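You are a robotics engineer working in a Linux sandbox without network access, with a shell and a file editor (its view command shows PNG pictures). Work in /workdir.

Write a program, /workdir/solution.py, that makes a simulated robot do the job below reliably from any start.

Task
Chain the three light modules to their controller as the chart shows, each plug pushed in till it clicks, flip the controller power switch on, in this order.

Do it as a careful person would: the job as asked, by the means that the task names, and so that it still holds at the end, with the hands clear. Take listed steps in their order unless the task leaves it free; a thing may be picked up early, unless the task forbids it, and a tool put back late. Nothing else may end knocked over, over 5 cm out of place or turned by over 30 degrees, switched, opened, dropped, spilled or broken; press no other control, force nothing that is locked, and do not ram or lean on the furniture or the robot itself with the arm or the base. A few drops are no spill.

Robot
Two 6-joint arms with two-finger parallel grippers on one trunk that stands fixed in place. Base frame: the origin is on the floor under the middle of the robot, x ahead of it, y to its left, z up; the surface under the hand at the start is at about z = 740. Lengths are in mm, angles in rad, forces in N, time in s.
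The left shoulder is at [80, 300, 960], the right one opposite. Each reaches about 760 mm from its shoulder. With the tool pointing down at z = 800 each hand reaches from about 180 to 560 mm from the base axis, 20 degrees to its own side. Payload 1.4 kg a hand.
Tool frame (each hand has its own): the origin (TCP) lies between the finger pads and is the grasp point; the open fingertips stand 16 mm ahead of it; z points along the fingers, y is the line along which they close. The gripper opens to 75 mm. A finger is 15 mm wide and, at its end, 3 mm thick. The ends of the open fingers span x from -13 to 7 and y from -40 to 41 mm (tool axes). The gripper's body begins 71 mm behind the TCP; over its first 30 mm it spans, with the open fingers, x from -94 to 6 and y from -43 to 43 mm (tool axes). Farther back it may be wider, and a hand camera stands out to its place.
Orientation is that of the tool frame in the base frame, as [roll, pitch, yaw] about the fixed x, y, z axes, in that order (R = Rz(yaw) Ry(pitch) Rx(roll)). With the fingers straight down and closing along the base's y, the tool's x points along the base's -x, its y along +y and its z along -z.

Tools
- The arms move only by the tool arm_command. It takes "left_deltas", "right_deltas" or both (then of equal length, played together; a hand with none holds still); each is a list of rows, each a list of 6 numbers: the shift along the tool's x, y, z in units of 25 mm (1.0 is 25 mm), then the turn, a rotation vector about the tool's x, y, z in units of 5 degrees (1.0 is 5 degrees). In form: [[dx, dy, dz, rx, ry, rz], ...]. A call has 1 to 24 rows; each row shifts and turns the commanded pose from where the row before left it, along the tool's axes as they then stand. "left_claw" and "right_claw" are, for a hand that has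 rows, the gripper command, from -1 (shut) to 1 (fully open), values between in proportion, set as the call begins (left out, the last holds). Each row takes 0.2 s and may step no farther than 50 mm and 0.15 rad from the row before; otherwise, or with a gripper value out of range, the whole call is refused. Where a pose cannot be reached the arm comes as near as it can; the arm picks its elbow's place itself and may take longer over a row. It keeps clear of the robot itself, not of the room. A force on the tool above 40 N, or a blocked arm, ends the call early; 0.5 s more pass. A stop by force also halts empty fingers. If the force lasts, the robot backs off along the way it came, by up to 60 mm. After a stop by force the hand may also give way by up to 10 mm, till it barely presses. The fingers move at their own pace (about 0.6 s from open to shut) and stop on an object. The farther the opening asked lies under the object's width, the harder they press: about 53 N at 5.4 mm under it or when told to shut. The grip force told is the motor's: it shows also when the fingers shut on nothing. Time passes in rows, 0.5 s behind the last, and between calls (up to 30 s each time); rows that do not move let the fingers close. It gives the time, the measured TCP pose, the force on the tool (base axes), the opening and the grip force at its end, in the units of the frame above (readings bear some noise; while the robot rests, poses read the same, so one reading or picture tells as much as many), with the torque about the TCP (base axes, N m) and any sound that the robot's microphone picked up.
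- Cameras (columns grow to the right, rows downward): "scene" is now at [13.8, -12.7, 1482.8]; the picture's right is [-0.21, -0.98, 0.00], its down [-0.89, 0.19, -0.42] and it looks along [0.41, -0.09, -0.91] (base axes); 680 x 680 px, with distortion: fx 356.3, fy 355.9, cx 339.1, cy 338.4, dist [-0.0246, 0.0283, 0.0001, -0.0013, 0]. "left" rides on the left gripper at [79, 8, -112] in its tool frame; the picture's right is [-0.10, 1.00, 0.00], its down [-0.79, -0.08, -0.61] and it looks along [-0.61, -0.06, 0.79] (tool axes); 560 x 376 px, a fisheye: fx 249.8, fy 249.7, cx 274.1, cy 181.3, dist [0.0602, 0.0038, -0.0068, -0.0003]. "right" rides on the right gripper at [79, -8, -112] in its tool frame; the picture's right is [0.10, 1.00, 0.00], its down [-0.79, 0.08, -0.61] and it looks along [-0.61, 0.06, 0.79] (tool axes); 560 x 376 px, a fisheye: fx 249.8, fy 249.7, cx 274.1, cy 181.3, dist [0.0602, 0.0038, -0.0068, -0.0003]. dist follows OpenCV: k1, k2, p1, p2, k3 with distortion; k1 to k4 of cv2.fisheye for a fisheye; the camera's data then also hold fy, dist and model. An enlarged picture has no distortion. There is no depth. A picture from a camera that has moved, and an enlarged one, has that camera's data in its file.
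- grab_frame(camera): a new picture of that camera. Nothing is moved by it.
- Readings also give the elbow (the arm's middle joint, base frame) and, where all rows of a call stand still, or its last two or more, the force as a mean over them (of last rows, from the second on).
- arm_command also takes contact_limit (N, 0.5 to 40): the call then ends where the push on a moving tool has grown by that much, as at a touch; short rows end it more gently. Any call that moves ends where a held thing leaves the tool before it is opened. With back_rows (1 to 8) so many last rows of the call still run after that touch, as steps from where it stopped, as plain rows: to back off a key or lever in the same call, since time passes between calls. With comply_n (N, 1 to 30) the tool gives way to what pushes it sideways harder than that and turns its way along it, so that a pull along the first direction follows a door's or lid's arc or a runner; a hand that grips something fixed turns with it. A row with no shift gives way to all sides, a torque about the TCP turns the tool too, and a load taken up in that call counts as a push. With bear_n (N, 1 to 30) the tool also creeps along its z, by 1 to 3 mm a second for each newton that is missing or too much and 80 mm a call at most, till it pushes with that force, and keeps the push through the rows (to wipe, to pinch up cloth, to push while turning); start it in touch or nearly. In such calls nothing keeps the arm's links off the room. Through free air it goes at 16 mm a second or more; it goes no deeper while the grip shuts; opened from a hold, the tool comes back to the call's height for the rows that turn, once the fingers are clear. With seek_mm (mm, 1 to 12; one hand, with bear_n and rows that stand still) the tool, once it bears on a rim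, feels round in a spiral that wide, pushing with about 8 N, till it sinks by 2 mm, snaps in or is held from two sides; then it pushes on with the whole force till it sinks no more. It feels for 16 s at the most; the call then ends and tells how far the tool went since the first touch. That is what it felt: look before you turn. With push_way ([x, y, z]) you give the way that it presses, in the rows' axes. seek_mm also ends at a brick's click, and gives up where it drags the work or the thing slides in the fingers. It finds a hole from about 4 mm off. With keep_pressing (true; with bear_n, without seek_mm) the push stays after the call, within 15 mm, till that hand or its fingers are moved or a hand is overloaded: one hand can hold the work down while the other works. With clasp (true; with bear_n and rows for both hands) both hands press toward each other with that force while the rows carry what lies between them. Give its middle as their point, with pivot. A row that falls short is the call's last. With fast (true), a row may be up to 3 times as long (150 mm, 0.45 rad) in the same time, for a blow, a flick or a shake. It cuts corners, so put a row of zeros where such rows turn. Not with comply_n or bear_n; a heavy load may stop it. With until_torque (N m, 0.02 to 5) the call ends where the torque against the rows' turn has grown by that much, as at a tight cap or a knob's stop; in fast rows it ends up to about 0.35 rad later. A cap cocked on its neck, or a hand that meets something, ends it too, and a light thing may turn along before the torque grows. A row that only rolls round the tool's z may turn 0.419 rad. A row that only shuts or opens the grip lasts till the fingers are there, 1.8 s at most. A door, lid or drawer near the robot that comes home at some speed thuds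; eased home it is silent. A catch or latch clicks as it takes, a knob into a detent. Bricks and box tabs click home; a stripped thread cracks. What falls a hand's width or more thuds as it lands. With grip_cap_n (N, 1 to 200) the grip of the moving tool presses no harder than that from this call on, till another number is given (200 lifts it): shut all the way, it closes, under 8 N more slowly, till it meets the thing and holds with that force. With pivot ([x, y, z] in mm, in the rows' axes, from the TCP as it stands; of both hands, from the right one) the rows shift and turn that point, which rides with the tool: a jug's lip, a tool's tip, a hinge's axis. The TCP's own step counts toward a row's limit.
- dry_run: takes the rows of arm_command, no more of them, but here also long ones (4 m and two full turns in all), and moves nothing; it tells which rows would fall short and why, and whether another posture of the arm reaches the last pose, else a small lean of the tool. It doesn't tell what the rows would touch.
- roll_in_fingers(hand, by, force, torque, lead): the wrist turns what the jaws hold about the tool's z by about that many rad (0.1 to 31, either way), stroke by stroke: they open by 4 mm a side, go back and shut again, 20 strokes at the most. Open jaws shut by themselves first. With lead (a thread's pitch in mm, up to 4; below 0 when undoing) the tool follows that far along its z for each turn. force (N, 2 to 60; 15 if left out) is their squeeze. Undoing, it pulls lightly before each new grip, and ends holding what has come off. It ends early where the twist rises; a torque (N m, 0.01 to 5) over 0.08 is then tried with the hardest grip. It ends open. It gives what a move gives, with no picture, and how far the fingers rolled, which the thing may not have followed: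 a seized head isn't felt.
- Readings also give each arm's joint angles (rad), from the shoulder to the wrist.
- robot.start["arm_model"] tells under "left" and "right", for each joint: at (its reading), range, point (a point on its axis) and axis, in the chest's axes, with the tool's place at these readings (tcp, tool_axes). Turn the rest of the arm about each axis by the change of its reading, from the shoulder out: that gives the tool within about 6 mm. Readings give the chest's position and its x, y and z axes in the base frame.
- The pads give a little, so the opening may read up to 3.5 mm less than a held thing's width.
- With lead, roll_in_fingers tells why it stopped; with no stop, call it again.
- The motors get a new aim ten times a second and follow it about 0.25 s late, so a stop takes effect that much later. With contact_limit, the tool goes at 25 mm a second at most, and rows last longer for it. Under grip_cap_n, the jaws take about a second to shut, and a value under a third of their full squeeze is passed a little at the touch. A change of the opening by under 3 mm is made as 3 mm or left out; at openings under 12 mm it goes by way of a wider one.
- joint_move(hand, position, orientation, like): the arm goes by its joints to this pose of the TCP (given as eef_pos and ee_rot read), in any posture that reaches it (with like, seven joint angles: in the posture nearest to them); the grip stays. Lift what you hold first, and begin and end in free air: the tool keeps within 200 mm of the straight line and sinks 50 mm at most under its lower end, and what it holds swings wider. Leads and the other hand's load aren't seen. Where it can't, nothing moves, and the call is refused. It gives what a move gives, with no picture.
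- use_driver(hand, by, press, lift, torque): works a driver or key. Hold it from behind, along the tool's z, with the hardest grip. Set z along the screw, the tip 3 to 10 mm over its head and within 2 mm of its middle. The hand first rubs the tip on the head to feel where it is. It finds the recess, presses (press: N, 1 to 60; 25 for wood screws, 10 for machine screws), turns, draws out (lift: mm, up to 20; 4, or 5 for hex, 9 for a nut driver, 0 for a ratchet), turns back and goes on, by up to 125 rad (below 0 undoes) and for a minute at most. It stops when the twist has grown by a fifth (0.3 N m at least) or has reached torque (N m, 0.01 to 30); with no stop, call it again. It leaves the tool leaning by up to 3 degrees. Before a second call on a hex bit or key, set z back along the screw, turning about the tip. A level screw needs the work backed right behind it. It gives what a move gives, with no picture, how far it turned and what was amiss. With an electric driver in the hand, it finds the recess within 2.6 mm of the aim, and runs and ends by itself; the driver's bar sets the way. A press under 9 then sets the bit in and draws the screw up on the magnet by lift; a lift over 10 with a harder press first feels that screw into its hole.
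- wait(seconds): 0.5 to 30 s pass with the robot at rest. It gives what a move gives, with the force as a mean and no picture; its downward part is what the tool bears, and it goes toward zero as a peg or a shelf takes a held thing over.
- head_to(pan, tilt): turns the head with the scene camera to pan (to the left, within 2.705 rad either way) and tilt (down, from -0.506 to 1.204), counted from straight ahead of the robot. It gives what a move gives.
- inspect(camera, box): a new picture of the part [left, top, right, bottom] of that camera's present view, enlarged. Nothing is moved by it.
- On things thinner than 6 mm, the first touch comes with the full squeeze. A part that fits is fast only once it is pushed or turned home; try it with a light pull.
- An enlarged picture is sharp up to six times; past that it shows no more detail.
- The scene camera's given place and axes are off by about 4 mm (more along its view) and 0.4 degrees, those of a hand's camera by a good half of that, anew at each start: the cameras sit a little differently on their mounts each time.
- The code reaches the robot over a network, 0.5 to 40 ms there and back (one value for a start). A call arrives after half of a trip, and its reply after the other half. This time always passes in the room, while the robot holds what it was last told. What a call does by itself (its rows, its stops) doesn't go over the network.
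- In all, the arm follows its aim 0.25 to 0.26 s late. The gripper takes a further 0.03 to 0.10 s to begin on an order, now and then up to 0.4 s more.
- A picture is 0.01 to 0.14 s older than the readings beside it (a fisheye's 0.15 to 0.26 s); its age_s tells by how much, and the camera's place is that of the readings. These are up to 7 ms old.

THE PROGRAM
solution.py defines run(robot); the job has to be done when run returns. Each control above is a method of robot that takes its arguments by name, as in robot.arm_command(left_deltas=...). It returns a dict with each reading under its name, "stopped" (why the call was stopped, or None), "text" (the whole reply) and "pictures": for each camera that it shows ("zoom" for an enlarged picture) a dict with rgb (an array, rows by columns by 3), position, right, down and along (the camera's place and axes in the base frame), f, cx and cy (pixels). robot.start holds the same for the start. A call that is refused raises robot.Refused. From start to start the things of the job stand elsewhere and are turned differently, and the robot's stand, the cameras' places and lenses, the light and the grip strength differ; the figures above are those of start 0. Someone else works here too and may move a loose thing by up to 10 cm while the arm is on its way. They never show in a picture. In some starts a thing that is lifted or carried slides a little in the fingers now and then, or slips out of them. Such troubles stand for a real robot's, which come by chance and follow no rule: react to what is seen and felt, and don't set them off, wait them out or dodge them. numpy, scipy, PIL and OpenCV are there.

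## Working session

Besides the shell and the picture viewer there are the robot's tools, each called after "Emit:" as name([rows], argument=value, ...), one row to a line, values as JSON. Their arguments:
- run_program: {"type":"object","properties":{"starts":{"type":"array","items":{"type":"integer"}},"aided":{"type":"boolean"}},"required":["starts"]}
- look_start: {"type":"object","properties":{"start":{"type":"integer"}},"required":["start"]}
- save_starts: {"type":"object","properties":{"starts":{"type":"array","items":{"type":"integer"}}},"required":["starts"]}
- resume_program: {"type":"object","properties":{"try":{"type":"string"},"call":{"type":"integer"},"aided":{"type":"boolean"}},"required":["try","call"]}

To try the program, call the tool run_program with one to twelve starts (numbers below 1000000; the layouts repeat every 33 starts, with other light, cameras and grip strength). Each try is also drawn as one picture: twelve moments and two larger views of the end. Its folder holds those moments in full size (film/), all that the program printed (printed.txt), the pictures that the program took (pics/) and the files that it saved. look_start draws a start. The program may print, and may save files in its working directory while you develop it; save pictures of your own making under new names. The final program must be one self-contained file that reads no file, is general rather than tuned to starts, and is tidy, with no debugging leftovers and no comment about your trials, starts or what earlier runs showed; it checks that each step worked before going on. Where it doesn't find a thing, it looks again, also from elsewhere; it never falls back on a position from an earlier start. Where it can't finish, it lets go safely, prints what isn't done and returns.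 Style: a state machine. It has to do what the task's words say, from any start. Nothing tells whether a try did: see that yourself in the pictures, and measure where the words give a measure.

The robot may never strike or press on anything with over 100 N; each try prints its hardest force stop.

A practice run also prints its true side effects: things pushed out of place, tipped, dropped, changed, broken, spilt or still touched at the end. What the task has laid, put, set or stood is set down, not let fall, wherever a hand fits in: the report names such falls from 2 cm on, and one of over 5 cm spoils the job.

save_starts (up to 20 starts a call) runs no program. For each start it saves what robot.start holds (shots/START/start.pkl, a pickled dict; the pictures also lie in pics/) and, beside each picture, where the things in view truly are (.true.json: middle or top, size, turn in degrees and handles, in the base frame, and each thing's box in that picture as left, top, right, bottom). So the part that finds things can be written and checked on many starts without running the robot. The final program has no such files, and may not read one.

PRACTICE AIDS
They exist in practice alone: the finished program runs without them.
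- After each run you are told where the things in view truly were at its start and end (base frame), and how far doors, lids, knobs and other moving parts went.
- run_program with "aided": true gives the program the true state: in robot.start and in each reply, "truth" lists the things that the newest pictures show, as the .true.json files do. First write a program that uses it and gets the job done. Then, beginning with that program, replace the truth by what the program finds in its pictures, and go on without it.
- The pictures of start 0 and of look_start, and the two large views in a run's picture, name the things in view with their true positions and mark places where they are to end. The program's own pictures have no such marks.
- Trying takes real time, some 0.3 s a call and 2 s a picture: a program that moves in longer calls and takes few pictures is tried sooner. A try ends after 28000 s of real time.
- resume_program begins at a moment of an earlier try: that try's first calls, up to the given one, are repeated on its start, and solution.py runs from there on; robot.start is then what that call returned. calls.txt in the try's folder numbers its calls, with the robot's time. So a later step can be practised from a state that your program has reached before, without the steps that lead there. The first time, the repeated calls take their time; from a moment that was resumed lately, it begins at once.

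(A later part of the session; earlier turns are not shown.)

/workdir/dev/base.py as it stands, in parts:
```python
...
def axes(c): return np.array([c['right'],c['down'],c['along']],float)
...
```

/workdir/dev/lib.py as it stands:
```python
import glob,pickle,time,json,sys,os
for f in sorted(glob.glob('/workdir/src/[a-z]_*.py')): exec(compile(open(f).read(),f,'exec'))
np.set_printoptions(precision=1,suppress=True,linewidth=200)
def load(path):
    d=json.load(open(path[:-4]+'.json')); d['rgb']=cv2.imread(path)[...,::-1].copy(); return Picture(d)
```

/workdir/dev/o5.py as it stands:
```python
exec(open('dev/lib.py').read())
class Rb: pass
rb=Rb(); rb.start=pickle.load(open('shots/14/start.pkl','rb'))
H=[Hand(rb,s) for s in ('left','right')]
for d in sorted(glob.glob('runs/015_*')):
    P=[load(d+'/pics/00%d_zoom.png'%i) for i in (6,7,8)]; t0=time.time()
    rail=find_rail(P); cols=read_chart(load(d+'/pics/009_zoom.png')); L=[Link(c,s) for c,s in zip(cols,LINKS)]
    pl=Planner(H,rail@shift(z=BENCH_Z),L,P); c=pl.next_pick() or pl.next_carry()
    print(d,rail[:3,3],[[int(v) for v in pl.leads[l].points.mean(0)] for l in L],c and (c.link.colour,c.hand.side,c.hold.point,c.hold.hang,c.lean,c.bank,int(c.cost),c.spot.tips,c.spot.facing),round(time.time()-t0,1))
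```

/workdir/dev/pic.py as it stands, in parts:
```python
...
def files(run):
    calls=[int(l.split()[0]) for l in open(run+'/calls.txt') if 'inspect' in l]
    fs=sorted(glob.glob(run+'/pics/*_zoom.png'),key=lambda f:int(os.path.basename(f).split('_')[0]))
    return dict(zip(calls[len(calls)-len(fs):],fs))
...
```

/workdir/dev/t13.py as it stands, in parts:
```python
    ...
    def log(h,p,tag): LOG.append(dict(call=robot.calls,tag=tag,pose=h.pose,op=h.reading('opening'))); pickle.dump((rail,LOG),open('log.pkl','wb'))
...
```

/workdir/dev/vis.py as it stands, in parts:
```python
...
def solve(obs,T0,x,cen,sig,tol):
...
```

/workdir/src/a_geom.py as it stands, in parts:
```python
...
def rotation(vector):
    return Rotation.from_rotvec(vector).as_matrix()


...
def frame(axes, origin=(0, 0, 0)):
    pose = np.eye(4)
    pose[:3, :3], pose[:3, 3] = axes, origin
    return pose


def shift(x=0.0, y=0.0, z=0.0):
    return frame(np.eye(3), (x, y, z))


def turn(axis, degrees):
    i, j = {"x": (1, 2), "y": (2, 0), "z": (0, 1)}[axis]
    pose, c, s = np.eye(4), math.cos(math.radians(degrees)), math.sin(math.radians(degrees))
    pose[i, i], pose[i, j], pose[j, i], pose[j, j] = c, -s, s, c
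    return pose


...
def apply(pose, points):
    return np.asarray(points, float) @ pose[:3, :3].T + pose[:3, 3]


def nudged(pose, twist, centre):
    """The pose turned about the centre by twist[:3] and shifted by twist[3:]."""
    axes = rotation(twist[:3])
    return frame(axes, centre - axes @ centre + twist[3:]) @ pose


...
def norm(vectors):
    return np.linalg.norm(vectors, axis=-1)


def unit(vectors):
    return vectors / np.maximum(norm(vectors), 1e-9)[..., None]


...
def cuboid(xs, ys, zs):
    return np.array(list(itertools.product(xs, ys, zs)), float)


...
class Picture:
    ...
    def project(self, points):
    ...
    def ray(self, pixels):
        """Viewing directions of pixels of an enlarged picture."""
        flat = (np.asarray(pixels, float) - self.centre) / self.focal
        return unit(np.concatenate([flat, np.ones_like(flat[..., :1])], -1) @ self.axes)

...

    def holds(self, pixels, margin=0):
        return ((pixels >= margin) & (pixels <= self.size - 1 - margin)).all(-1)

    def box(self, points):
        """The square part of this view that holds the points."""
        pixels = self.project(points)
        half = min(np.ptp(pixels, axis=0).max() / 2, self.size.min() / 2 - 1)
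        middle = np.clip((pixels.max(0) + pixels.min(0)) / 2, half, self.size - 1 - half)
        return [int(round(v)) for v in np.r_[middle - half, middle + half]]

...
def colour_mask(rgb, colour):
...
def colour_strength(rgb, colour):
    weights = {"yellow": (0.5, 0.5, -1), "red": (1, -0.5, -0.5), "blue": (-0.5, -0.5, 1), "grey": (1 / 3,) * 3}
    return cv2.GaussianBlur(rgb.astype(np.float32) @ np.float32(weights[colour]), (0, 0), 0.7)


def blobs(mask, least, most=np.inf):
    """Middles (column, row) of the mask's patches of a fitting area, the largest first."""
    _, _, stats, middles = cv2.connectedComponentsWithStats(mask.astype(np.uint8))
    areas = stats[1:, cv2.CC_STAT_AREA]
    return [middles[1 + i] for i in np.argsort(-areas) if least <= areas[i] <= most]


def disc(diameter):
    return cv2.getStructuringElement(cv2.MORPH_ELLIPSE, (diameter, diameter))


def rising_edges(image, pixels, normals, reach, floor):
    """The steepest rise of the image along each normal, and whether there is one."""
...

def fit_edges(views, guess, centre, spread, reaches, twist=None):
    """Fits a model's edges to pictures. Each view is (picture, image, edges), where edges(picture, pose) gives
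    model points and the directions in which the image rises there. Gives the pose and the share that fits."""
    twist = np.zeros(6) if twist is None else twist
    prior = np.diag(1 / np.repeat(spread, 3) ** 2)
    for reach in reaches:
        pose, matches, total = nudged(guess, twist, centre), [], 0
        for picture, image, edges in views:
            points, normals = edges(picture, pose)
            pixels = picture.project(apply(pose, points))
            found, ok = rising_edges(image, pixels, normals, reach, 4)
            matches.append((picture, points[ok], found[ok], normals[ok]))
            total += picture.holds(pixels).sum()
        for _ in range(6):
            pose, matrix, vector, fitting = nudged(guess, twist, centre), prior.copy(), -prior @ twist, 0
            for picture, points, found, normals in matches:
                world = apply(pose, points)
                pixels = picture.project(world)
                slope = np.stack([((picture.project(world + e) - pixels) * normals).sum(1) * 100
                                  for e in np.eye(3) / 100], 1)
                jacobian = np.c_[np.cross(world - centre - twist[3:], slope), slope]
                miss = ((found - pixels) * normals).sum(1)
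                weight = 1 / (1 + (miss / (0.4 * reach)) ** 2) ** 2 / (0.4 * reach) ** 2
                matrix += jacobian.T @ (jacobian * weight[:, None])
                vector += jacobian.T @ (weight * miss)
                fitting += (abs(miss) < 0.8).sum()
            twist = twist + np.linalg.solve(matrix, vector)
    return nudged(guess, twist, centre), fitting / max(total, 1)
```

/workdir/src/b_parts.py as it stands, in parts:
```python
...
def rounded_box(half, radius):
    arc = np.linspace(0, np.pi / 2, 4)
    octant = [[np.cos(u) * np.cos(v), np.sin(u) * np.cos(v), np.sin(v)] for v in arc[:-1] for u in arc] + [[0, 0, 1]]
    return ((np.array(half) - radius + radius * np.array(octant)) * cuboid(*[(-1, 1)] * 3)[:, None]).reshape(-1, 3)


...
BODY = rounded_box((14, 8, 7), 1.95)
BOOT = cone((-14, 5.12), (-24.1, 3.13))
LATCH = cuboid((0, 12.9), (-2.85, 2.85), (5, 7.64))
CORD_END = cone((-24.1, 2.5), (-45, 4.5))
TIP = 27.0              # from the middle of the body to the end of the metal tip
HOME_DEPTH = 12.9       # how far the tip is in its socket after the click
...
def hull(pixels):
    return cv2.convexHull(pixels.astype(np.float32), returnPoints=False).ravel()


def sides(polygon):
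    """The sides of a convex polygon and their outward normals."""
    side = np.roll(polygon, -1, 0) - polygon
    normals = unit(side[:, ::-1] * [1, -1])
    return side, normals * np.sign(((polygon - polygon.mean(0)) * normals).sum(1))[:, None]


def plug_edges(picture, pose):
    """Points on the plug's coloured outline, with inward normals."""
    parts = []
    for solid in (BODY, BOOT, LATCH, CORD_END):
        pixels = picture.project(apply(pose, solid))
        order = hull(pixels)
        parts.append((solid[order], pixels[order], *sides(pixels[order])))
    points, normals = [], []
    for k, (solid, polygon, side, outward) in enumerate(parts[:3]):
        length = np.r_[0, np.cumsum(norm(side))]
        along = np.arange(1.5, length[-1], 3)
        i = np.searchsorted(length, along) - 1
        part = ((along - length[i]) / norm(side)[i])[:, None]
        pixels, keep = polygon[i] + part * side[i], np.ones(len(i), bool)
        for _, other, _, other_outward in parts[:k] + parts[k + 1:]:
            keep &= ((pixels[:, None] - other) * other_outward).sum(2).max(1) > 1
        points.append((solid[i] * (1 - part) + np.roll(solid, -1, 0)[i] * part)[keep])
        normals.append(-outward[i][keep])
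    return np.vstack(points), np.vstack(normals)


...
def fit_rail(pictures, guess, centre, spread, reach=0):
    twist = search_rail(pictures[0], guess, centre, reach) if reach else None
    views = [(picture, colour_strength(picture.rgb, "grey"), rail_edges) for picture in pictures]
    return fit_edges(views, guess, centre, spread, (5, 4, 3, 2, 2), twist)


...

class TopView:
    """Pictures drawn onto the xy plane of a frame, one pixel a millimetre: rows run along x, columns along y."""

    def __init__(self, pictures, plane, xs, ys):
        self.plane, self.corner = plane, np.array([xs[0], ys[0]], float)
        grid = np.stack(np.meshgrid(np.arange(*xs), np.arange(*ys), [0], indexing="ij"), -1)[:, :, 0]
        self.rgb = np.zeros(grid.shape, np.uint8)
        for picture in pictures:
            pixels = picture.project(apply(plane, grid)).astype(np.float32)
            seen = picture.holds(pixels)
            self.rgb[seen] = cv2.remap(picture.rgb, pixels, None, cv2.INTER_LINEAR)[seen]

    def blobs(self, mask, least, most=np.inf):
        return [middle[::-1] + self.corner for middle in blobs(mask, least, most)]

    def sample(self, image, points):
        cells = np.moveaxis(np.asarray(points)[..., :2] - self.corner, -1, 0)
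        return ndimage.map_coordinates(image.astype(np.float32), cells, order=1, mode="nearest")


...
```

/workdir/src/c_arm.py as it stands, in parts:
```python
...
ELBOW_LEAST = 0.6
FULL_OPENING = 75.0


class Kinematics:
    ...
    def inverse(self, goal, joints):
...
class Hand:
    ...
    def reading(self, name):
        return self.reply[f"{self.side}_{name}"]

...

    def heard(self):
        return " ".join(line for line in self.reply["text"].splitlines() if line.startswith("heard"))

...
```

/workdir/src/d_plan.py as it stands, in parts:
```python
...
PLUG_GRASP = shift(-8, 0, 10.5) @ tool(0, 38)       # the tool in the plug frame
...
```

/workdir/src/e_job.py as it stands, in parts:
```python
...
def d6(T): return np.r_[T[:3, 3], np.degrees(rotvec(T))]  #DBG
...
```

View /workdir/v/m.png

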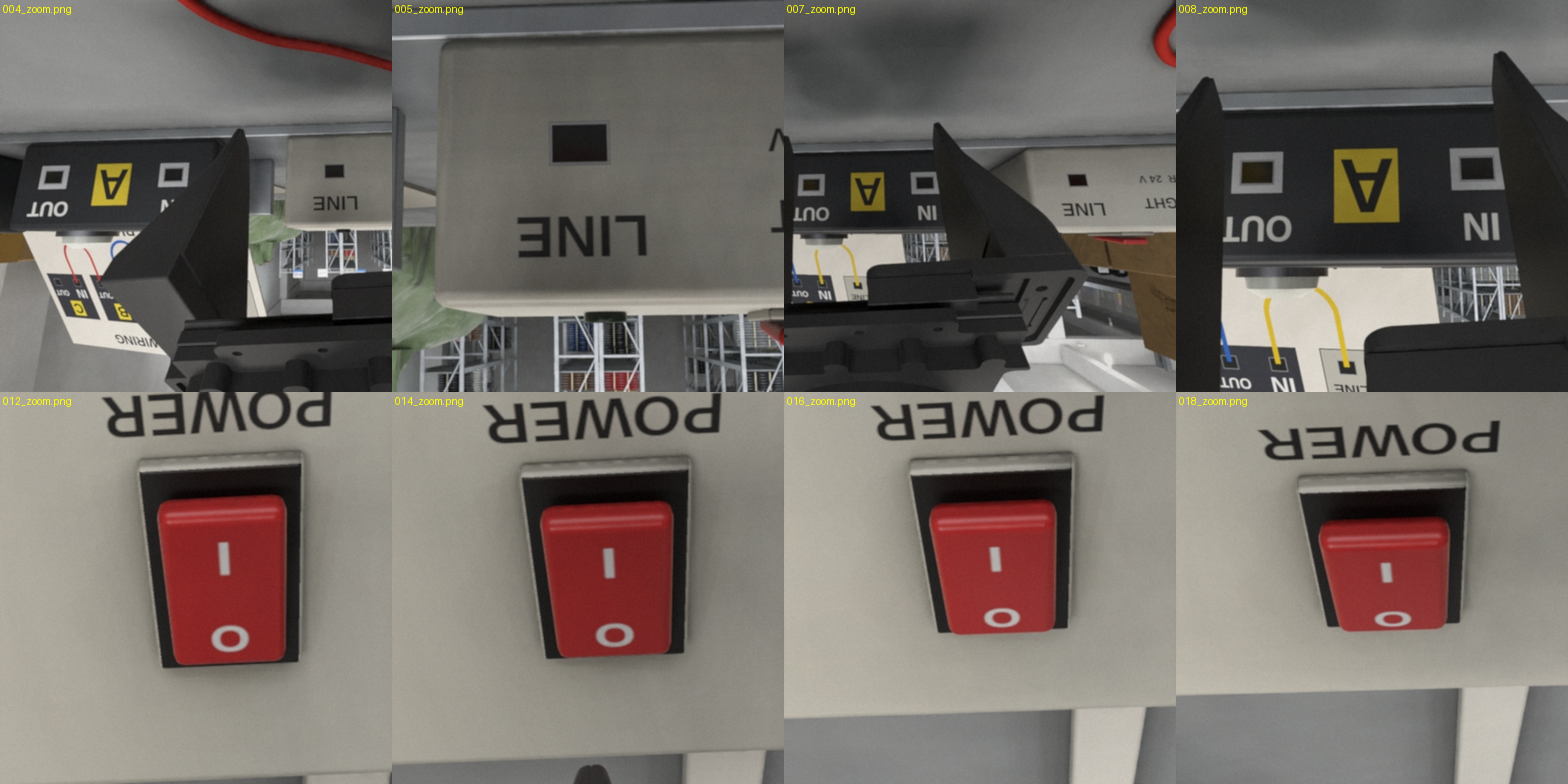

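```bash
cd /workdir && cat > dev/o6.py <<'E'
exec(open('dev/lib.py').read()); sys.path.insert(0,'dev'); from pic import files
run='runs/019_start19'; F=files(run); rail,LOG=pickle.load(open(run+'/log.pkl','rb'))
P=[load(F[l['call']]) for l in LOG]
def rect(p,r,y0,y1,z0,z1,k=10):
    g=np.stack(np.meshgrid([0],np.arange(y1,y0,-1/k),np.arange(z1,z0,-1/k),indexing='ij'),-1)[0].transpose(1,0,2)
    return cv2.remap(p.rgb,p.project(apply(r,g)).astype(np.float32),None,cv2.INTER_CUBIC)
ims=[]
for (w,c),y,spans in (((0,1),0,[0]),((2,3),-160,[-115,-205])):
    r,sh=fit_rail([P[w],P[c]],rail,apply(rail,[0,y,0]),(.06,10),25); print(sh,d6(inverse(rail)@r))
    for y0 in spans:
        im=rect(P[c],r,y0-20,y0+20,-12,30); g=im.astype(float).mean(2)
        def edges(v,o):
            d=ndimage.gaussian_filter1d(v,1.5,order=1); i=[j for j in range(2,len(d)-2) if abs(d[j])>.3*abs(d).max() and abs(d[j])>=abs(d[j-1]) and abs(d[j])>abs(d[j+1])]
            return ' '.join('%+.1f%s'%(o-j/10,'^' if d[j]>0 else 'v') for j in i)
        print('socket',y0)
        for z in (0,16,18,20,22,24): print('  z',z,edges(g[int((30-z)*10)-2:int((30-z)*10)+3].mean(0),20))
        for yy in (13,9,5,4,0,-5,-9,-12): print('  y',yy,edges(g[:,int((20-yy)*10)-2:int((20-yy)*10)+3].mean(1),30))
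        im=np.clip(im*1.6,0,255).astype(np.uint8); im[::50,::2]=(255,0,0); im[::2,::50]=(255,0,0); ims.append(im)
cv2.imwrite('v/m.png',np.hstack(ims)[...,::-1])
E
python3 dev/o6.py
```

```text
1.0 [ 1.  -0.8 -3.2  2.6  0.3 -1.5]
socket 0
  z 0 +6.5v -6.4^
  z 16 +19.2^ +17.0v +16.4v +15.6^ +14.8^ +14.0v +13.0^ +12.7v +12.1v +11.5^ +10.9v +10.1^ +9.8v +8.7^ +8.2v +7.8^ +5.2v +4.6^ +4.3v +3.3v +2.6^ +2.2v +0.2v -0.6v -0.9^ -1.4v -1.9^ -3.0v -3.3^ -4.3^ -4.8v -5.4v -5.8^ -6.2v -6.6^ -7.2^ -7.8v -8.2^ -8.8^ -9.9^ -11.1^ -12.0^ -12.3v -12.9^ -13.4v -13.8^ -16.2^ -16.6v -17.2v -18.0^ -18.4^ -18.9^ -19.4v -19.7^
  z 18 +15.0v +8.1^ +6.6v +4.8^ +2.8v +1.2^ -2.7v -5.1^ -7.2v -14.8^
  z 20 +15.0v +13.2^ +6.6v +4.8^ +2.8v +1.2^ -1.5v -3.1^ -3.8v -5.1^ -7.2v -9.0^
  z 22 +15.0v +13.2^ +6.6v +4.8^ +2.8v +1.2^ -0.4v -2.1^ -3.5v -5.1^ -7.2v -14.1^
  z 24 +15.0v +13.2^ +6.6v +4.8^ +2.8v +1.3^ +0.7v -0.9^ -3.5v -5.1^ -7.2v -9.0^
  y 13 +19.0v +17.5^
  y 9 +19.0v +17.5^
  y 5 +26.8v +17.5^ +4.5v -4.5^
  y 4 +5.4v +4.5v -4.5^
  y 0 +25.5v +22.5^ +4.5v -4.5^
  y -5 +26.8v +17.5^ +4.5v -4.5^
  y -9 +26.8v +25.3^ +23.0v +21.4^ +19.0v +17.5^
  y -12 +26.8v +25.3^ +22.9v +21.5^ +18.9v +17.5^
0.9588744588744589 [ 5.5 -1.9  7.5  2.6 -0.5 -1.6]
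socket -115
  z 0 +9.9^ +6.4v -6.3^ -10.6v
  z 16 +17.9v +17.0^ +14.8v +11.2^ +7.9^ +6.2v +5.7^ +5.1v +2.4v +1.1v -5.9v -6.4^ -6.9v -7.4^ -7.9v -11.9^ -13.9v -15.4v -17.9v -19.7^
  z 18 +7.0^ +4.5v +2.8^ +0.6v -3.4^ -6.3v
  z 20 +7.0^ +4.5v +2.8^ +0.5v -2.4^ -6.3v
  z 22 +7.0^ +4.5v +2.8^ +0.5v -1.2^ -3.5v -4.3^ -6.4v
  z 24 +6.9^ +4.5v +2.7^ +0.6v -0.2^ -2.5v -4.1^ -6.4v
  y 13 +29.3v +27.5^ +26.9v +24.7v +24.2^ +23.5v +22.9^ +19.3v +18.7^ +16.6v +14.3^ +13.3v +12.0^ +11.5v +10.9^ +9.4^ +8.1^ +7.3v +5.7^ +5.0^ +3.1v +1.5^ +1.1v +0.7^ +0.3v -1.9^ -2.4v -3.8v -4.2^ -6.1v -6.9^ -7.4v -8.1^ -9.3v -10.2^ -11.7v
  y 9 +8.7^ -8.7v
  y 5 +28.5^ +17.8v +8.7^ +4.3v -4.4^ -8.7v
  y 4 +8.7^ +4.4v -4.5^ -8.7v
  y 0 +28.3^ +24.3v +8.7^ +4.4v -4.4^ -8.7v
  y -5 +28.6^ +17.8v +8.7^ +4.3v -4.5^ -8.7v
  y -9 +8.7^ -8.7v
  y -12 +29.8^ +27.5^ +26.5v +25.9^ +25.1v +24.1v +23.6^ +22.9v +21.0v +20.5^ +19.2v +18.5^ +17.9v +17.4^ +16.1v +14.0^ +12.9^ +11.9^ +11.5v +11.0^ +10.4v +9.5v +8.2v +7.8^ +5.6^ +4.3v +3.8^ +3.4v +1.9^ +0.1v -1.2^ -1.8v -6.7^ -8.4v -9.1^ -10.1v -10.9^
socket -205
  z 0 +10.7^ +6.5v -6.4^ -10.6v
  z 16 +19.1^ +18.6v +3.8v +3.3^ +2.0v +1.5^ -0.6^ -3.4v -5.3^ -5.9v -13.2v -16.5v
  z 18 +11.8^ +11.0^ +7.9v +7.3v +1.6^ +0.7^ -3.2v -9.4^ -11.7v
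  z 20 +14.0^ +11.3v +8.2^ +5.4v +3.2^ +0.4v -2.1^ -4.9v -9.3^ -11.7v
  z 22 +14.7^ +12.3v +7.1^ +4.7v +3.6^ +1.2v -2.9^ -5.3v -9.3^ -11.7v
  z 24 +14.8^ +12.3v +7.1^ +4.7v +3.6^ +1.2v -2.9^ -5.3v -9.3^ -11.7v
  y 13 +27.3^ +18.9v
  y 9 +28.2^ +26.3v +19.8^ +17.9v +8.7^ -8.7v
  y 5 +25.8^ +25.4^ +24.9^ +21.1v +20.7v +20.0v +8.7^ +5.3v +4.4v -4.4^ -8.7v
  y 4 +8.7^ +5.3v +4.4v -4.5^ -8.7v
  y 0 +19.9^ +17.9v +8.7^ +5.3v +4.3v -4.5^ -8.7v
  y -5 +28.1^ +19.8v +8.6^ +5.3v +4.3v -4.4^ -8.7v
  y -9 +28.1^ +26.2v +8.7^ -8.7v
  y -12 +28.1^ +26.3v
```

View /workdir/v/m.png

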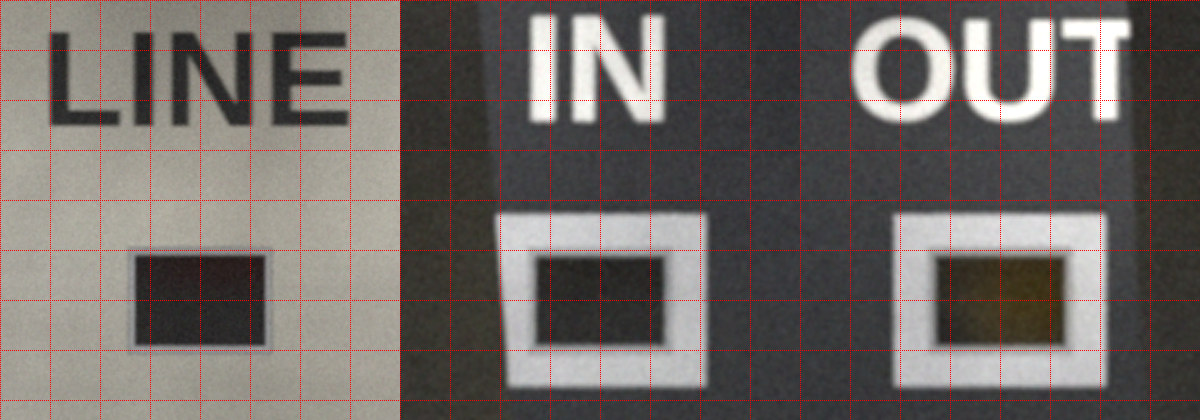

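```bash
cd /workdir && cat > dev/o7.py <<'E'
exec(open('dev/lib.py').read()); sys.path.insert(0,'dev'); from pic import files
from scipy.optimize import least_squares
run='runs/019_start19'; F=files(run); rail,LOG=pickle.load(open(run+'/log.pkl','rb'))
P=[load(F[l['call']]) for l in LOG[4:]]
np.set_printoptions(precision=2)
C=[];M=[]
for p in P:
    s=colour_strength(p.rgb,'red'); m=(s>.5*np.percentile(s,95)).astype(np.uint8)
    c=max(cv2.findContours(m,cv2.RETR_EXTERNAL,cv2.CHAIN_APPROX_NONE)[0],key=len)[:,0].astype(float)
    c+=.5*unit(c-c.mean(0)); C.append(c[::3])
    f=np.zeros_like(m); cv2.fillConvexPoly(f,cv2.convexHull(c.astype(np.int32)),1); f=cv2.erode(f,disc(15))
    g=p.rgb[...,1].astype(float); w=(g>.65*g[f>0].max())&(f>0); w=cv2.dilate(w.astype(np.uint8),disc(3))
    b=sorted(blobs(w,250),key=lambda b:b[1])[-2:]; M.append(b)
def tri(k):
    A=0;b=0
    for p,m in zip(P,M):
        r=p.ray(m[k]); Q=np.eye(3)-np.outer(r,r); A=A+Q; b=b+Q@p.place
    x=np.linalg.solve(A,b); return x,[norm(p.project(x)-m[k]).round(1) for p,m in zip(P,M)]
print(tri(0),tri(1))
def res(x,show=False):
    a,b,c,r=x[:4]; T=shift(*x[4:7])@frame(rotation(x[7:10])); out=[]
    for k,(p,cn) in enumerate(zip(P,C)):
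        pix=p.project(apply(shift(*x[10+3*k:13+3*k])@T,rounded_box((a,b,c),r))); poly=pix[hull(pix)]; _,n=sides(poly)
        out.append(((cn[:,None]-poly)*n).sum(2).max(1))
    if show: print([o.std().round(2) for o in out])
    return np.r_[np.concatenate(out),x[10:]*8,(x[8]-.122)*100]
x=least_squares(res,np.r_[15,9,4,2,555,220,819,0,.12,0,np.zeros(12)],loss='soft_l1').x; res(x,True); print(x)
E
python3 dev/o7.py
```

```text
(array([551.12, 223.5 , 818.6 ]), [np.float64(13.4), np.float64(5.7), np.float64(9.6), np.float64(13.8)]) (array([569.43, 223.3 , 816.04]), [np.float64(11.5), np.float64(4.7), np.float64(8.3), np.float64(11.6)])
[np.float64(0.42), np.float64(0.42), np.float64(0.44), np.float64(0.5)]
[ 17.38  10.13   2.49   1.92 559.29 223.32 815.12   0.04   0.14  -0.03  -0.05   1.47  -0.02   0.12   0.33   0.24  -0.37  -0.33  -1.34   0.1   -1.45   0.04]
```

```bash
cd /workdir && python3 - <<'E'
exec(open('dev/lib.py').read())
np.set_printoptions(precision=2)
for f in ['runs/016_start0/pics/024_zoom.png']+sorted(glob.glob('runs/015_*/pics/006_zoom.png')):
    p=load(f); s=colour_strength(p.rgb,'red'); 
    k=10; g=np.stack(np.meshgrid(np.arange(520,650,1/k),np.arange(80,360,1/k),[822],indexing='ij'),-1)[:,:,0]
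    im=cv2.remap(s,p.project(g).astype(np.float32),None,cv2.INTER_LINEAR); m=cv2.morphologyEx((im>70).astype(np.uint8),cv2.MORPH_CLOSE,disc(41))
    n,lab,st,c=cv2.connectedComponentsWithStats(m); i=1+np.argmax(st[1:,4]*(st[1:,0]<1700)); x,y=c[i].astype(int)
    row=im[y-10:y+10,x-200:x+200].mean(0); col=im[max(0,y-300):y+300,x+50:x+70].mean(1)
    print(f,'w',(row>row.max()/2).sum()/k,'l',(col>np.percentile(col,80)/2).sum()/k,520+y/k,80+x/k)
E
```

```text
runs/016_start0/pics/024_zoom.png w 20.0 l 32.6 552.9 218.5
runs/015_start0/pics/006_zoom.png w 20.0 l 32.9 552.9 218.6
runs/015_start13/pics/006_zoom.png w 19.6 l 32.1 544.6 162.3
runs/015_start19/pics/006_zoom.png w 20.2 l 32.6 557.0 223.9
runs/015_start21/pics/006_zoom.png w 20.1 l 33.1 608.2 170.6
runs/015_start26/pics/006_zoom.png w 20.0 l 32.2 546.5 215.5
runs/015_start30/pics/006_zoom.png w 19.7 l 32.2 552.2 116.4
```

```bash
cd /workdir && python3 - <<'E'
s=open('src/a_geom.py').read()
i=s.index('def fit_edges')
s=s[:i]+'''def fit_edges(views, guess, centre, spread, reaches, twist=None):
    """Fits a model's edges to pictures, seeking them within each of the reaches in turn. Each view is
    (picture, image, edges), where edges(picture, pose) gives model points and the directions in which
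    the image rises there. Gives the pose and the share of the points that fit."""
    twist = np.zeros(6) if twist is None else twist
    prior = np.diag(1 / np.repeat(spread, 3) ** 2)
    for reach in reaches:
        pose, matches, total = nudged(guess, twist, centre), [], 0
        for picture, image, edges in views:
            points, normals = edges(picture, pose)
            span = max(2, reach * picture.scale(centre))
            found, ok = rising_edges(image, picture.project(apply(pose, points)), normals, span, 4)
            matches.append((picture, points[ok], found[ok], normals[ok], 0.4 * span))
            total += len(points)
        for _ in range(6):
            pose, matrix, vector, fitting = nudged(guess, twist, centre), prior.copy(), -prior @ twist, 0
            for picture, points, found, normals, scatter in matches:
                world = apply(pose, points)
                pixels = picture.project(world)
                slope = np.stack([((picture.project(world + e) - pixels) * normals).sum(1) * 100
                                  for e in np.eye(3) / 100], 1)
                jacobian = np.c_[np.cross(world - centre - twist[3:], slope), slope]
                miss = ((found - pixels) * normals).sum(1)
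                weight = 1 / (1 + (miss / scatter) ** 2) ** 2 / scatter ** 2
                matrix += jacobian.T @ (jacobian * weight[:, None])
                vector += jacobian.T @ (weight * miss)
                fitting += (abs(miss) < scatter).sum()
            twist = twist + np.linalg.solve(matrix, vector)
    return nudged(guess, twist, centre), fitting / max(total, 1)


'''
s=s.replace('''    def holds(self, pixels, margin=0):''','''    def scale(self, point):
        """Pixels to a millimetre at a point."""
        return self.focal[0] / norm(point - self.place)

    def holds(self, pixels, margin=0):''')
s=s.replace('''    def box(self, points):''','''    def covered(self, solids):
        """The pixels that convex solids, each given by its points, cover."""
        mask = np.zeros(self.rgb.shape[:2], np.uint8)
        for solid in solids:
            cv2.fillConvexPoly(mask, cv2.convexHull(np.clip(self.project(solid), -2e4, 2e4).round().astype(np.int32)), 1)
        return mask

    def box(self, points):''')
open('src/a_geom.py','w').write(s)

s=open('src/b_parts.py').read()
i=s.index('def plug_edges'); j=s.index('class TopView')
s=s[:i]+'''class Shape:
    """A thing of one colour made of convex solids, the largest first. Hiding solids only cover its outline."""

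    def __init__(self, solids, hiding=()):
        self.solids, self.hiding = list(solids), list(hiding)

    def outline(self, picture, pose):
        """Points on the outline, with inward normals."""
        parts = []
        for solid in self.solids + self.hiding:
            pixels = picture.project(apply(pose, solid))
            order = hull(pixels)
            parts.append((solid[order], pixels[order], *sides(pixels[order])))
        points, normals = [], []
        for k, (solid, polygon, side, outward) in enumerate(parts[:len(self.solids)]):
            length = np.r_[0, np.cumsum(norm(side))]
            along = np.arange(1.5, length[-1], 3)
            i = np.searchsorted(length, along) - 1
            part = ((along - length[i]) / norm(side)[i])[:, None]
            pixels, keep = polygon[i] + part * side[i], np.ones(len(i), bool)
            for _, other, _, other_outward in parts[:k] + parts[k + 1:]:
                keep &= ((pixels[:, None] - other) * other_outward).sum(2).max(1) > 1
            points.append((solid[i] * (1 - part) + np.roll(solid, -1, 0)[i] * part)[keep])
            normals.append(-outward[i][keep])
        return np.vstack(points), np.vstack(normals)

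    def centred(self, picture, colour, guess, reach):
        """The guess shifted across the view, by up to reach, onto the best fitting coloured patch."""
        pixels = picture.project(apply(guess, self.solids[0]))
        corner = np.floor(pixels.min(0) - 0.12 * np.ptp(pixels, axis=0))
        template = np.full(np.ceil(1.24 * np.ptp(pixels, axis=0)).astype(int)[::-1] + 1, -0.5, np.float32)
        cv2.fillConvexPoly(template, np.round(pixels[hull(pixels)] - corner).astype(np.int32), 1)
        middle, pad = guess[:3, 3], max(template.shape)
        score = cv2.matchTemplate(np.pad(colour_mask(picture.rgb, colour).astype(np.float32), pad), template, cv2.TM_CCORR)
        moves = np.moveaxis(np.indices(score.shape)[::-1], 0, -1) - pad - corner
        score[norm(moves) > reach * picture.scale(middle)] = -1
        move = moves[np.unravel_index(score.argmax(), score.shape)]
        return frame(guess[:3, :3], picture.place + norm(middle - picture.place) * picture.ray(picture.project(middle) + move))

    def fit(self, picture, colour, guess, reach, spread=(0.1, 10)):
        guess = self.centred(picture, colour, guess, reach)
        view = (picture, colour_strength(picture.rgb, colour), self.outline)
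        return fit_edges([view], guess, guess[:3, 3], spread, (1.8, 1.2, 0.7, 0.4, 0.25, 0.25))


PLUG = Shape([BODY, BOOT, LATCH], [CORD_END])
ROCKER = Shape([rounded_box((17, 10, 2.5), 1.9)])


# ---------------------------------------------------------------- the rail

LINKS = ((0, -115), (-205, -315), (-405, -515))     # y of the sockets LINE - A IN, A OUT - B IN, B OUT - C IN
LAST_SOCKET = -605
LABELS = (-160, -360, -560)                         # y of the yellow labels A, B and C
LABEL_Z = 5.9
BENCH_Z = -36.0
BENCH_EDGE = -226.0
BENCH_HEIGHT = 740.0
SWITCH = shift(49, 60, 43.2) @ turn("y", 7)         # the rocker when it is off

# Rectangles on the faces as (right, left, bottom, top), from the middle of their socket or label.
MOUTH, SURROUND, LABEL = (-6.5, 6.5, -4.5, 4.5), (-10.6, 10.6, -8.7, 8.7), (-13.07, 13.07, -9.25, 21.05)
WORD_LINE = ((13.2, 15, 17.5, 26.8), (4.8, 6.6, 17.5, 26.8), (1.2, 2.8, 17.5, 26.8), (-5.1, -3.5, 17.5, 26.8),
             (-9, -7.2, 17.5, 26.8))
WORD_IN = ((4.5, 7, 17.8, 28.5), (0.5, 2.8, 17.8, 28.5), (-6.35, -4.2, 17.8, 28.5))
WORD_OUT = ((1.2, 3.6, 20, 28.1), (-5.3, -2.9, 20, 28.1), (-2.4, 0.7, 17.9, 19.85), (-11.7, -9.3, 17.9, 28.1))


def rail_model():
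    """Points on the edges of the sockets, labels and letters, and the direction in which it gets brighter there."""
    outs, ins = [y for y, _ in LINKS[1:]] + [LAST_SOCKET], [y for _, y in LINKS]
    dark = [(y, MOUTH) for y in [0] + ins + outs] + [(0, stroke) for stroke in WORD_LINE]
    light = [*itertools.product(ins, WORD_IN + (SURROUND,)), *itertools.product(outs, WORD_OUT + (SURROUND,)),
             *itertools.product(LABELS, [LABEL])]
    rows = []
    for outward, rectangles in ((1, dark), (-1, light)):
        for y, (right, left, bottom, top) in rectangles:
            ys, zs = (np.linspace(a + 0.6, b - 0.6, int((b - a) / 1.7) + 2) for a, b in ((right, left), (bottom, top)))
            rows += [[0, y + edge, z, 0, side * outward, 0] for edge, side in ((right, -1), (left, 1)) for z in zs]
            rows += [[0, y + a, edge, 0, 0, side * outward] for edge, side in ((bottom, -1), (top, 1)) for a in ys]
    return np.hsplit(np.array(rows, float), 2)


RAIL_POINTS, RAIL_RISES = rail_model()


def rail_view(picture, hiding):
    """A picture of the rail, made ready for fit_edges. The hiding solids stand before the rail."""
    hidden = cv2.dilate(picture.covered(hiding), disc(7))

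    def edges(_, pose):
        pixels = picture.project(apply(pose, RAIL_POINTS))
        seen = picture.holds(pixels, 4)
        seen[seen] = hidden[tuple(pixels[seen].round().astype(int).T[::-1])] == 0
        points, rises, pixels = RAIL_POINTS[seen], RAIL_RISES[seen], pixels[seen]
        along = picture.project(apply(pose, points + np.cross(rises, [0.5, 0, 0]))) - pixels
        across = picture.project(apply(pose, points + rises / 2)) - pixels
        normals = unit(along[:, ::-1] * [1, -1])
        return points, normals * np.sign((across * normals).sum(1))[:, None]

    return picture, colour_strength(picture.rgb, "grey"), edges


def search_rail(view, guess, centre, reach):
    """Twists about the centre, across the view by up to reach, that lay the rail's edges on the picture; the best first."""
    picture, grey, edges = view
    span = int(reach * picture.scale(centre))
    slopes = np.stack([np.pad(cv2.Sobel(cv2.GaussianBlur(grey, (0, 0), 2), -1, *order) / 8, span + 1)
                       for order in ((1, 0), (0, 1))], -1)
    sight, trials = unit(centre - picture.place), []
    for roll, farther in itertools.product(np.radians(np.arange(-6, 6.1, 1.5)), (-12, -6, 0, 6, 12)):
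        twist = np.r_[sight * roll, sight * farther]
        pose = nudged(guess, twist, centre)
        points, normals = edges(picture, pose)
        score = np.zeros((span + 1, span + 1))
        for (u, v), normal in zip(picture.project(apply(pose, points[::2])).round().astype(int) + 1, normals[::2]):
            score += np.clip(slopes[v:v + 2 * span + 1:2, u:u + 2 * span + 1:2] @ normal, -4, 4)
        move, point = 2 * np.array(np.unravel_index(score.argmax(), score.shape))[::-1] - span, centre + twist[3:]
        twist[3:] = picture.place + norm(point - picture.place) * picture.ray(picture.project(point) + move) - centre
        trials.append((score.max(), twist))
    return [twist for _, twist in sorted(trials, key=lambda trial: -trial[0])]


def fit_rail(pictures, guess, centre, spread, reach=0, hiding=()):
    """The rail's pose and the share of its edges that fit. Where the guess fits badly, it is sought within reach."""
    views, reaches = [rail_view(picture, hiding) for picture in pictures], (3, 2, 1.5, 1, 0.6, 0.4, 0.3)
    fits = [fit_edges(views, guess, centre, spread, reaches)]
    if reach and fits[0][1] < 0.7:
        fits += [fit_edges(views, guess, centre, spread, reaches, twist) for twist in search_rail(views[0], guess, centre, reach)[:4]]
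    return max(fits, key=lambda fit: fit[1])


# ---------------------------------------------------------------- the bench from above

'''+s[j:]
open('src/b_parts.py','w').write(s)

s=open('src/c_arm.py').read()
s=s.replace('''    def heard(self):''','''    def solids(self):
        """The fingers and the gripper's body, as convex solids."""
        half = self.reading("opening") / 2
        sections = [cuboid((front, 6.5), (half - 0.3, half + thick), [z]) for front, thick, z in FINGER]
        finger = [np.vstack(pair) for pair in zip(sections, sections[1:])]
        return [apply(self.pose, solid) for solid in finger + [part * [1, -1, 1] for part in finger]]

    def heard(self):''')
s=s.replace('''FULL_OPENING = 75.0
''','''FULL_OPENING = 75.0
FINGER = ((-6, 3.5, 16), (-30, 10, -9), (-73, 32, -42))     # sections of a finger: front edge, thickness, z
''')
open('src/c_arm.py','w').write(s)
E
cat > dev/o8.py <<'E'
exec(open('dev/lib.py').read()); sys.path.insert(0,'dev'); from pic import files
import re
class Rb: pass
rb=Rb(); rb.start=pickle.load(open('shots/14/start.pkl','rb'))
run='runs/018_start19'; F=files(run)
def campose(side):
    h=Hand(rb,side); p=load(run+'/pics/000_%s.png'%side); return h,inverse(h.pose)@frame(p.axes.T,p.place)
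ims=[]
for side,col,y,calls,seated in (('left','yellow',0,(100,103,106,109,112,118,142,148),[-115]),('right','blue',-205,(193,196,199,202,217),[-115,0])):
    h,C=campose(side); rail=shift(506,160,776); H=inverse(PLUG_GRASP); first=True
    for c in calls:
        close,wide=load(F[c-1]),load(F[c]); t0=time.time()
        T=frame(Rotation.from_matrix(close.axes.T).as_matrix(),close.place)@inverse(C)
        h.reply=dict(h.reply); h.reply[side+'_eef_pos']=T[:3,3]; h.reply[side+'_ee_rot']=Rotation.from_matrix(T[:3,:3]).as_euler('xyz'); h.reply[side+'_opening']=15.2
        plug,s1=PLUG.fit(close,col,T@H,8,(.1,5)); H=inverse(T)@plug
        hid=h.solids()+[apply(plug,s) for s in PLUG.solids+PLUG.hiding]+[apply(rail@shift(HOME_DEPTH-TIP,k),s) for k in seated for s in PLUG.solids]
        rail,s2=fit_rail([wide,close],rail,apply(rail,[0,y,0]),(.06,10),25 if first else 8,hid); first=False
        print(c,d6(inverse(rail@shift(y=y))@plug@shift(TIP)),'%.2f %.2f'%(s1,s2),d6(rail@shift(y=y)),round(time.time()-t0,1))
        if c in (112,193,100):
          for p in (close,wide):
            im=np.clip(p.rgb*1.5,0,255).astype(np.uint8); m=p.covered(hid); im[cv2.morphologyEx(m,cv2.MORPH_GRADIENT,disc(3))>0]=(255,0,255)
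            pts,_=rail_view(p,hid)[2](p,rail)
            for u,v in p.project(apply(rail,pts)).round().astype(int): im[v-1:v+1,u-1:u+1]=(0,255,0)
            ims.append(cv2.resize(im,(500,500),interpolation=cv2.INTER_AREA))
cv2.imwrite('v/m.png',np.vstack([np.hstack(ims[::2]),np.hstack(ims[1::2])])[...,::-1])
E
python3 dev/o8.py; python3 dev/o5.py | cut -c1-60
```

```text
100 [-38.9   2.8   3.5  -1.6   1.4   1.8] 0.73 0.89 [507.8 161.3 773.6   2.5   0.2  -1.4] 0.3
103 [-19.5  -1.    7.4  -0.8  -1.1   0.4] 0.76 0.91 [507.9 161.8 773.9   2.7   0.2  -1.2] 0.1
106 [-10.1  -1.1   3.   -0.2   0.   -0.3] 0.73 0.92 [507.9 162.3 773.6   2.6   0.2  -1.3] 0.1
109 [-9.7  1.4  0.7 -0.1  0.4  0. ] 0.72 0.90 [507.8 161.6 773.6   2.6   0.5  -1.3] 0.1
112 [-1.1  2.5  1.  -0.1  0.2  0.7] 0.76 0.91 [508.2 161.5 773.6   2.6   0.2  -1.3] 0.1
118 [0.7 1.8 0.7 0.2 1.  0.3] 0.73 0.90 [507.9 162.  774.2   2.6   0.2  -1.3] 0.1
142 [ 1.3  0.6 -1.6 -0.2  0.7  0.2] 0.74 0.90 [507.5 161.  773.8   2.6   0.3  -1.4] 0.1
148 [13.7 -0.4 -0.1 -0.1 -1.1 -0.2] 0.76 0.88 [507.4 162.4 774.6   2.6   0.   -1.1] 0.1
193 [-29.3   1.5   5.3   2.8  -1.4  -2.8] 0.80 0.76 [507.3 -48.5 766.3  -2.6   1.5   2.5] 0.3
196 [-13.5  12.3   9.2   0.2   2.8  -2.4] 0.81 0.87 [508.2 -52.  768.7  -2.6   2.4   2.1] 0.2
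199 [-19.6  -2.9 -11.4  -0.9   1.3   0.1] 0.84 0.78 [509.5 -50.6 767.2  -2.3   2.    2.4] 0.1
202 [-12.9  -1.4  -3.4  -0.3  -0.    0.4] 0.80 0.77 [509.2 -50.6 767.3  -2.4   2.    2.4] 0.0
217 [ 0.2  2.6 -0.2  0.3  0.3 -0.2] 0.83 0.91 [509.  -51.6 767.8  -2.3   1.9   2.5] 0.1
runs/015_start0 [505.  159.3 775.6] [[-130, -253], [-110, -5
runs/015_start13 [502.2 105.  767.9] [[-151, -215], [-142, -
runs/015_start19 [505.3 163.2 779.9] [[-93, -300], [-73, -53
runs/015_start21 [556.5 109.6 780.4] [[-72, -271], [-152, -4
runs/015_start26 [504.  158.4 768.6] [[-126, -185], [-94, -4
runs/015_start30 [505.3  57.6 773.5] [[-106, -220], [-103, -
```

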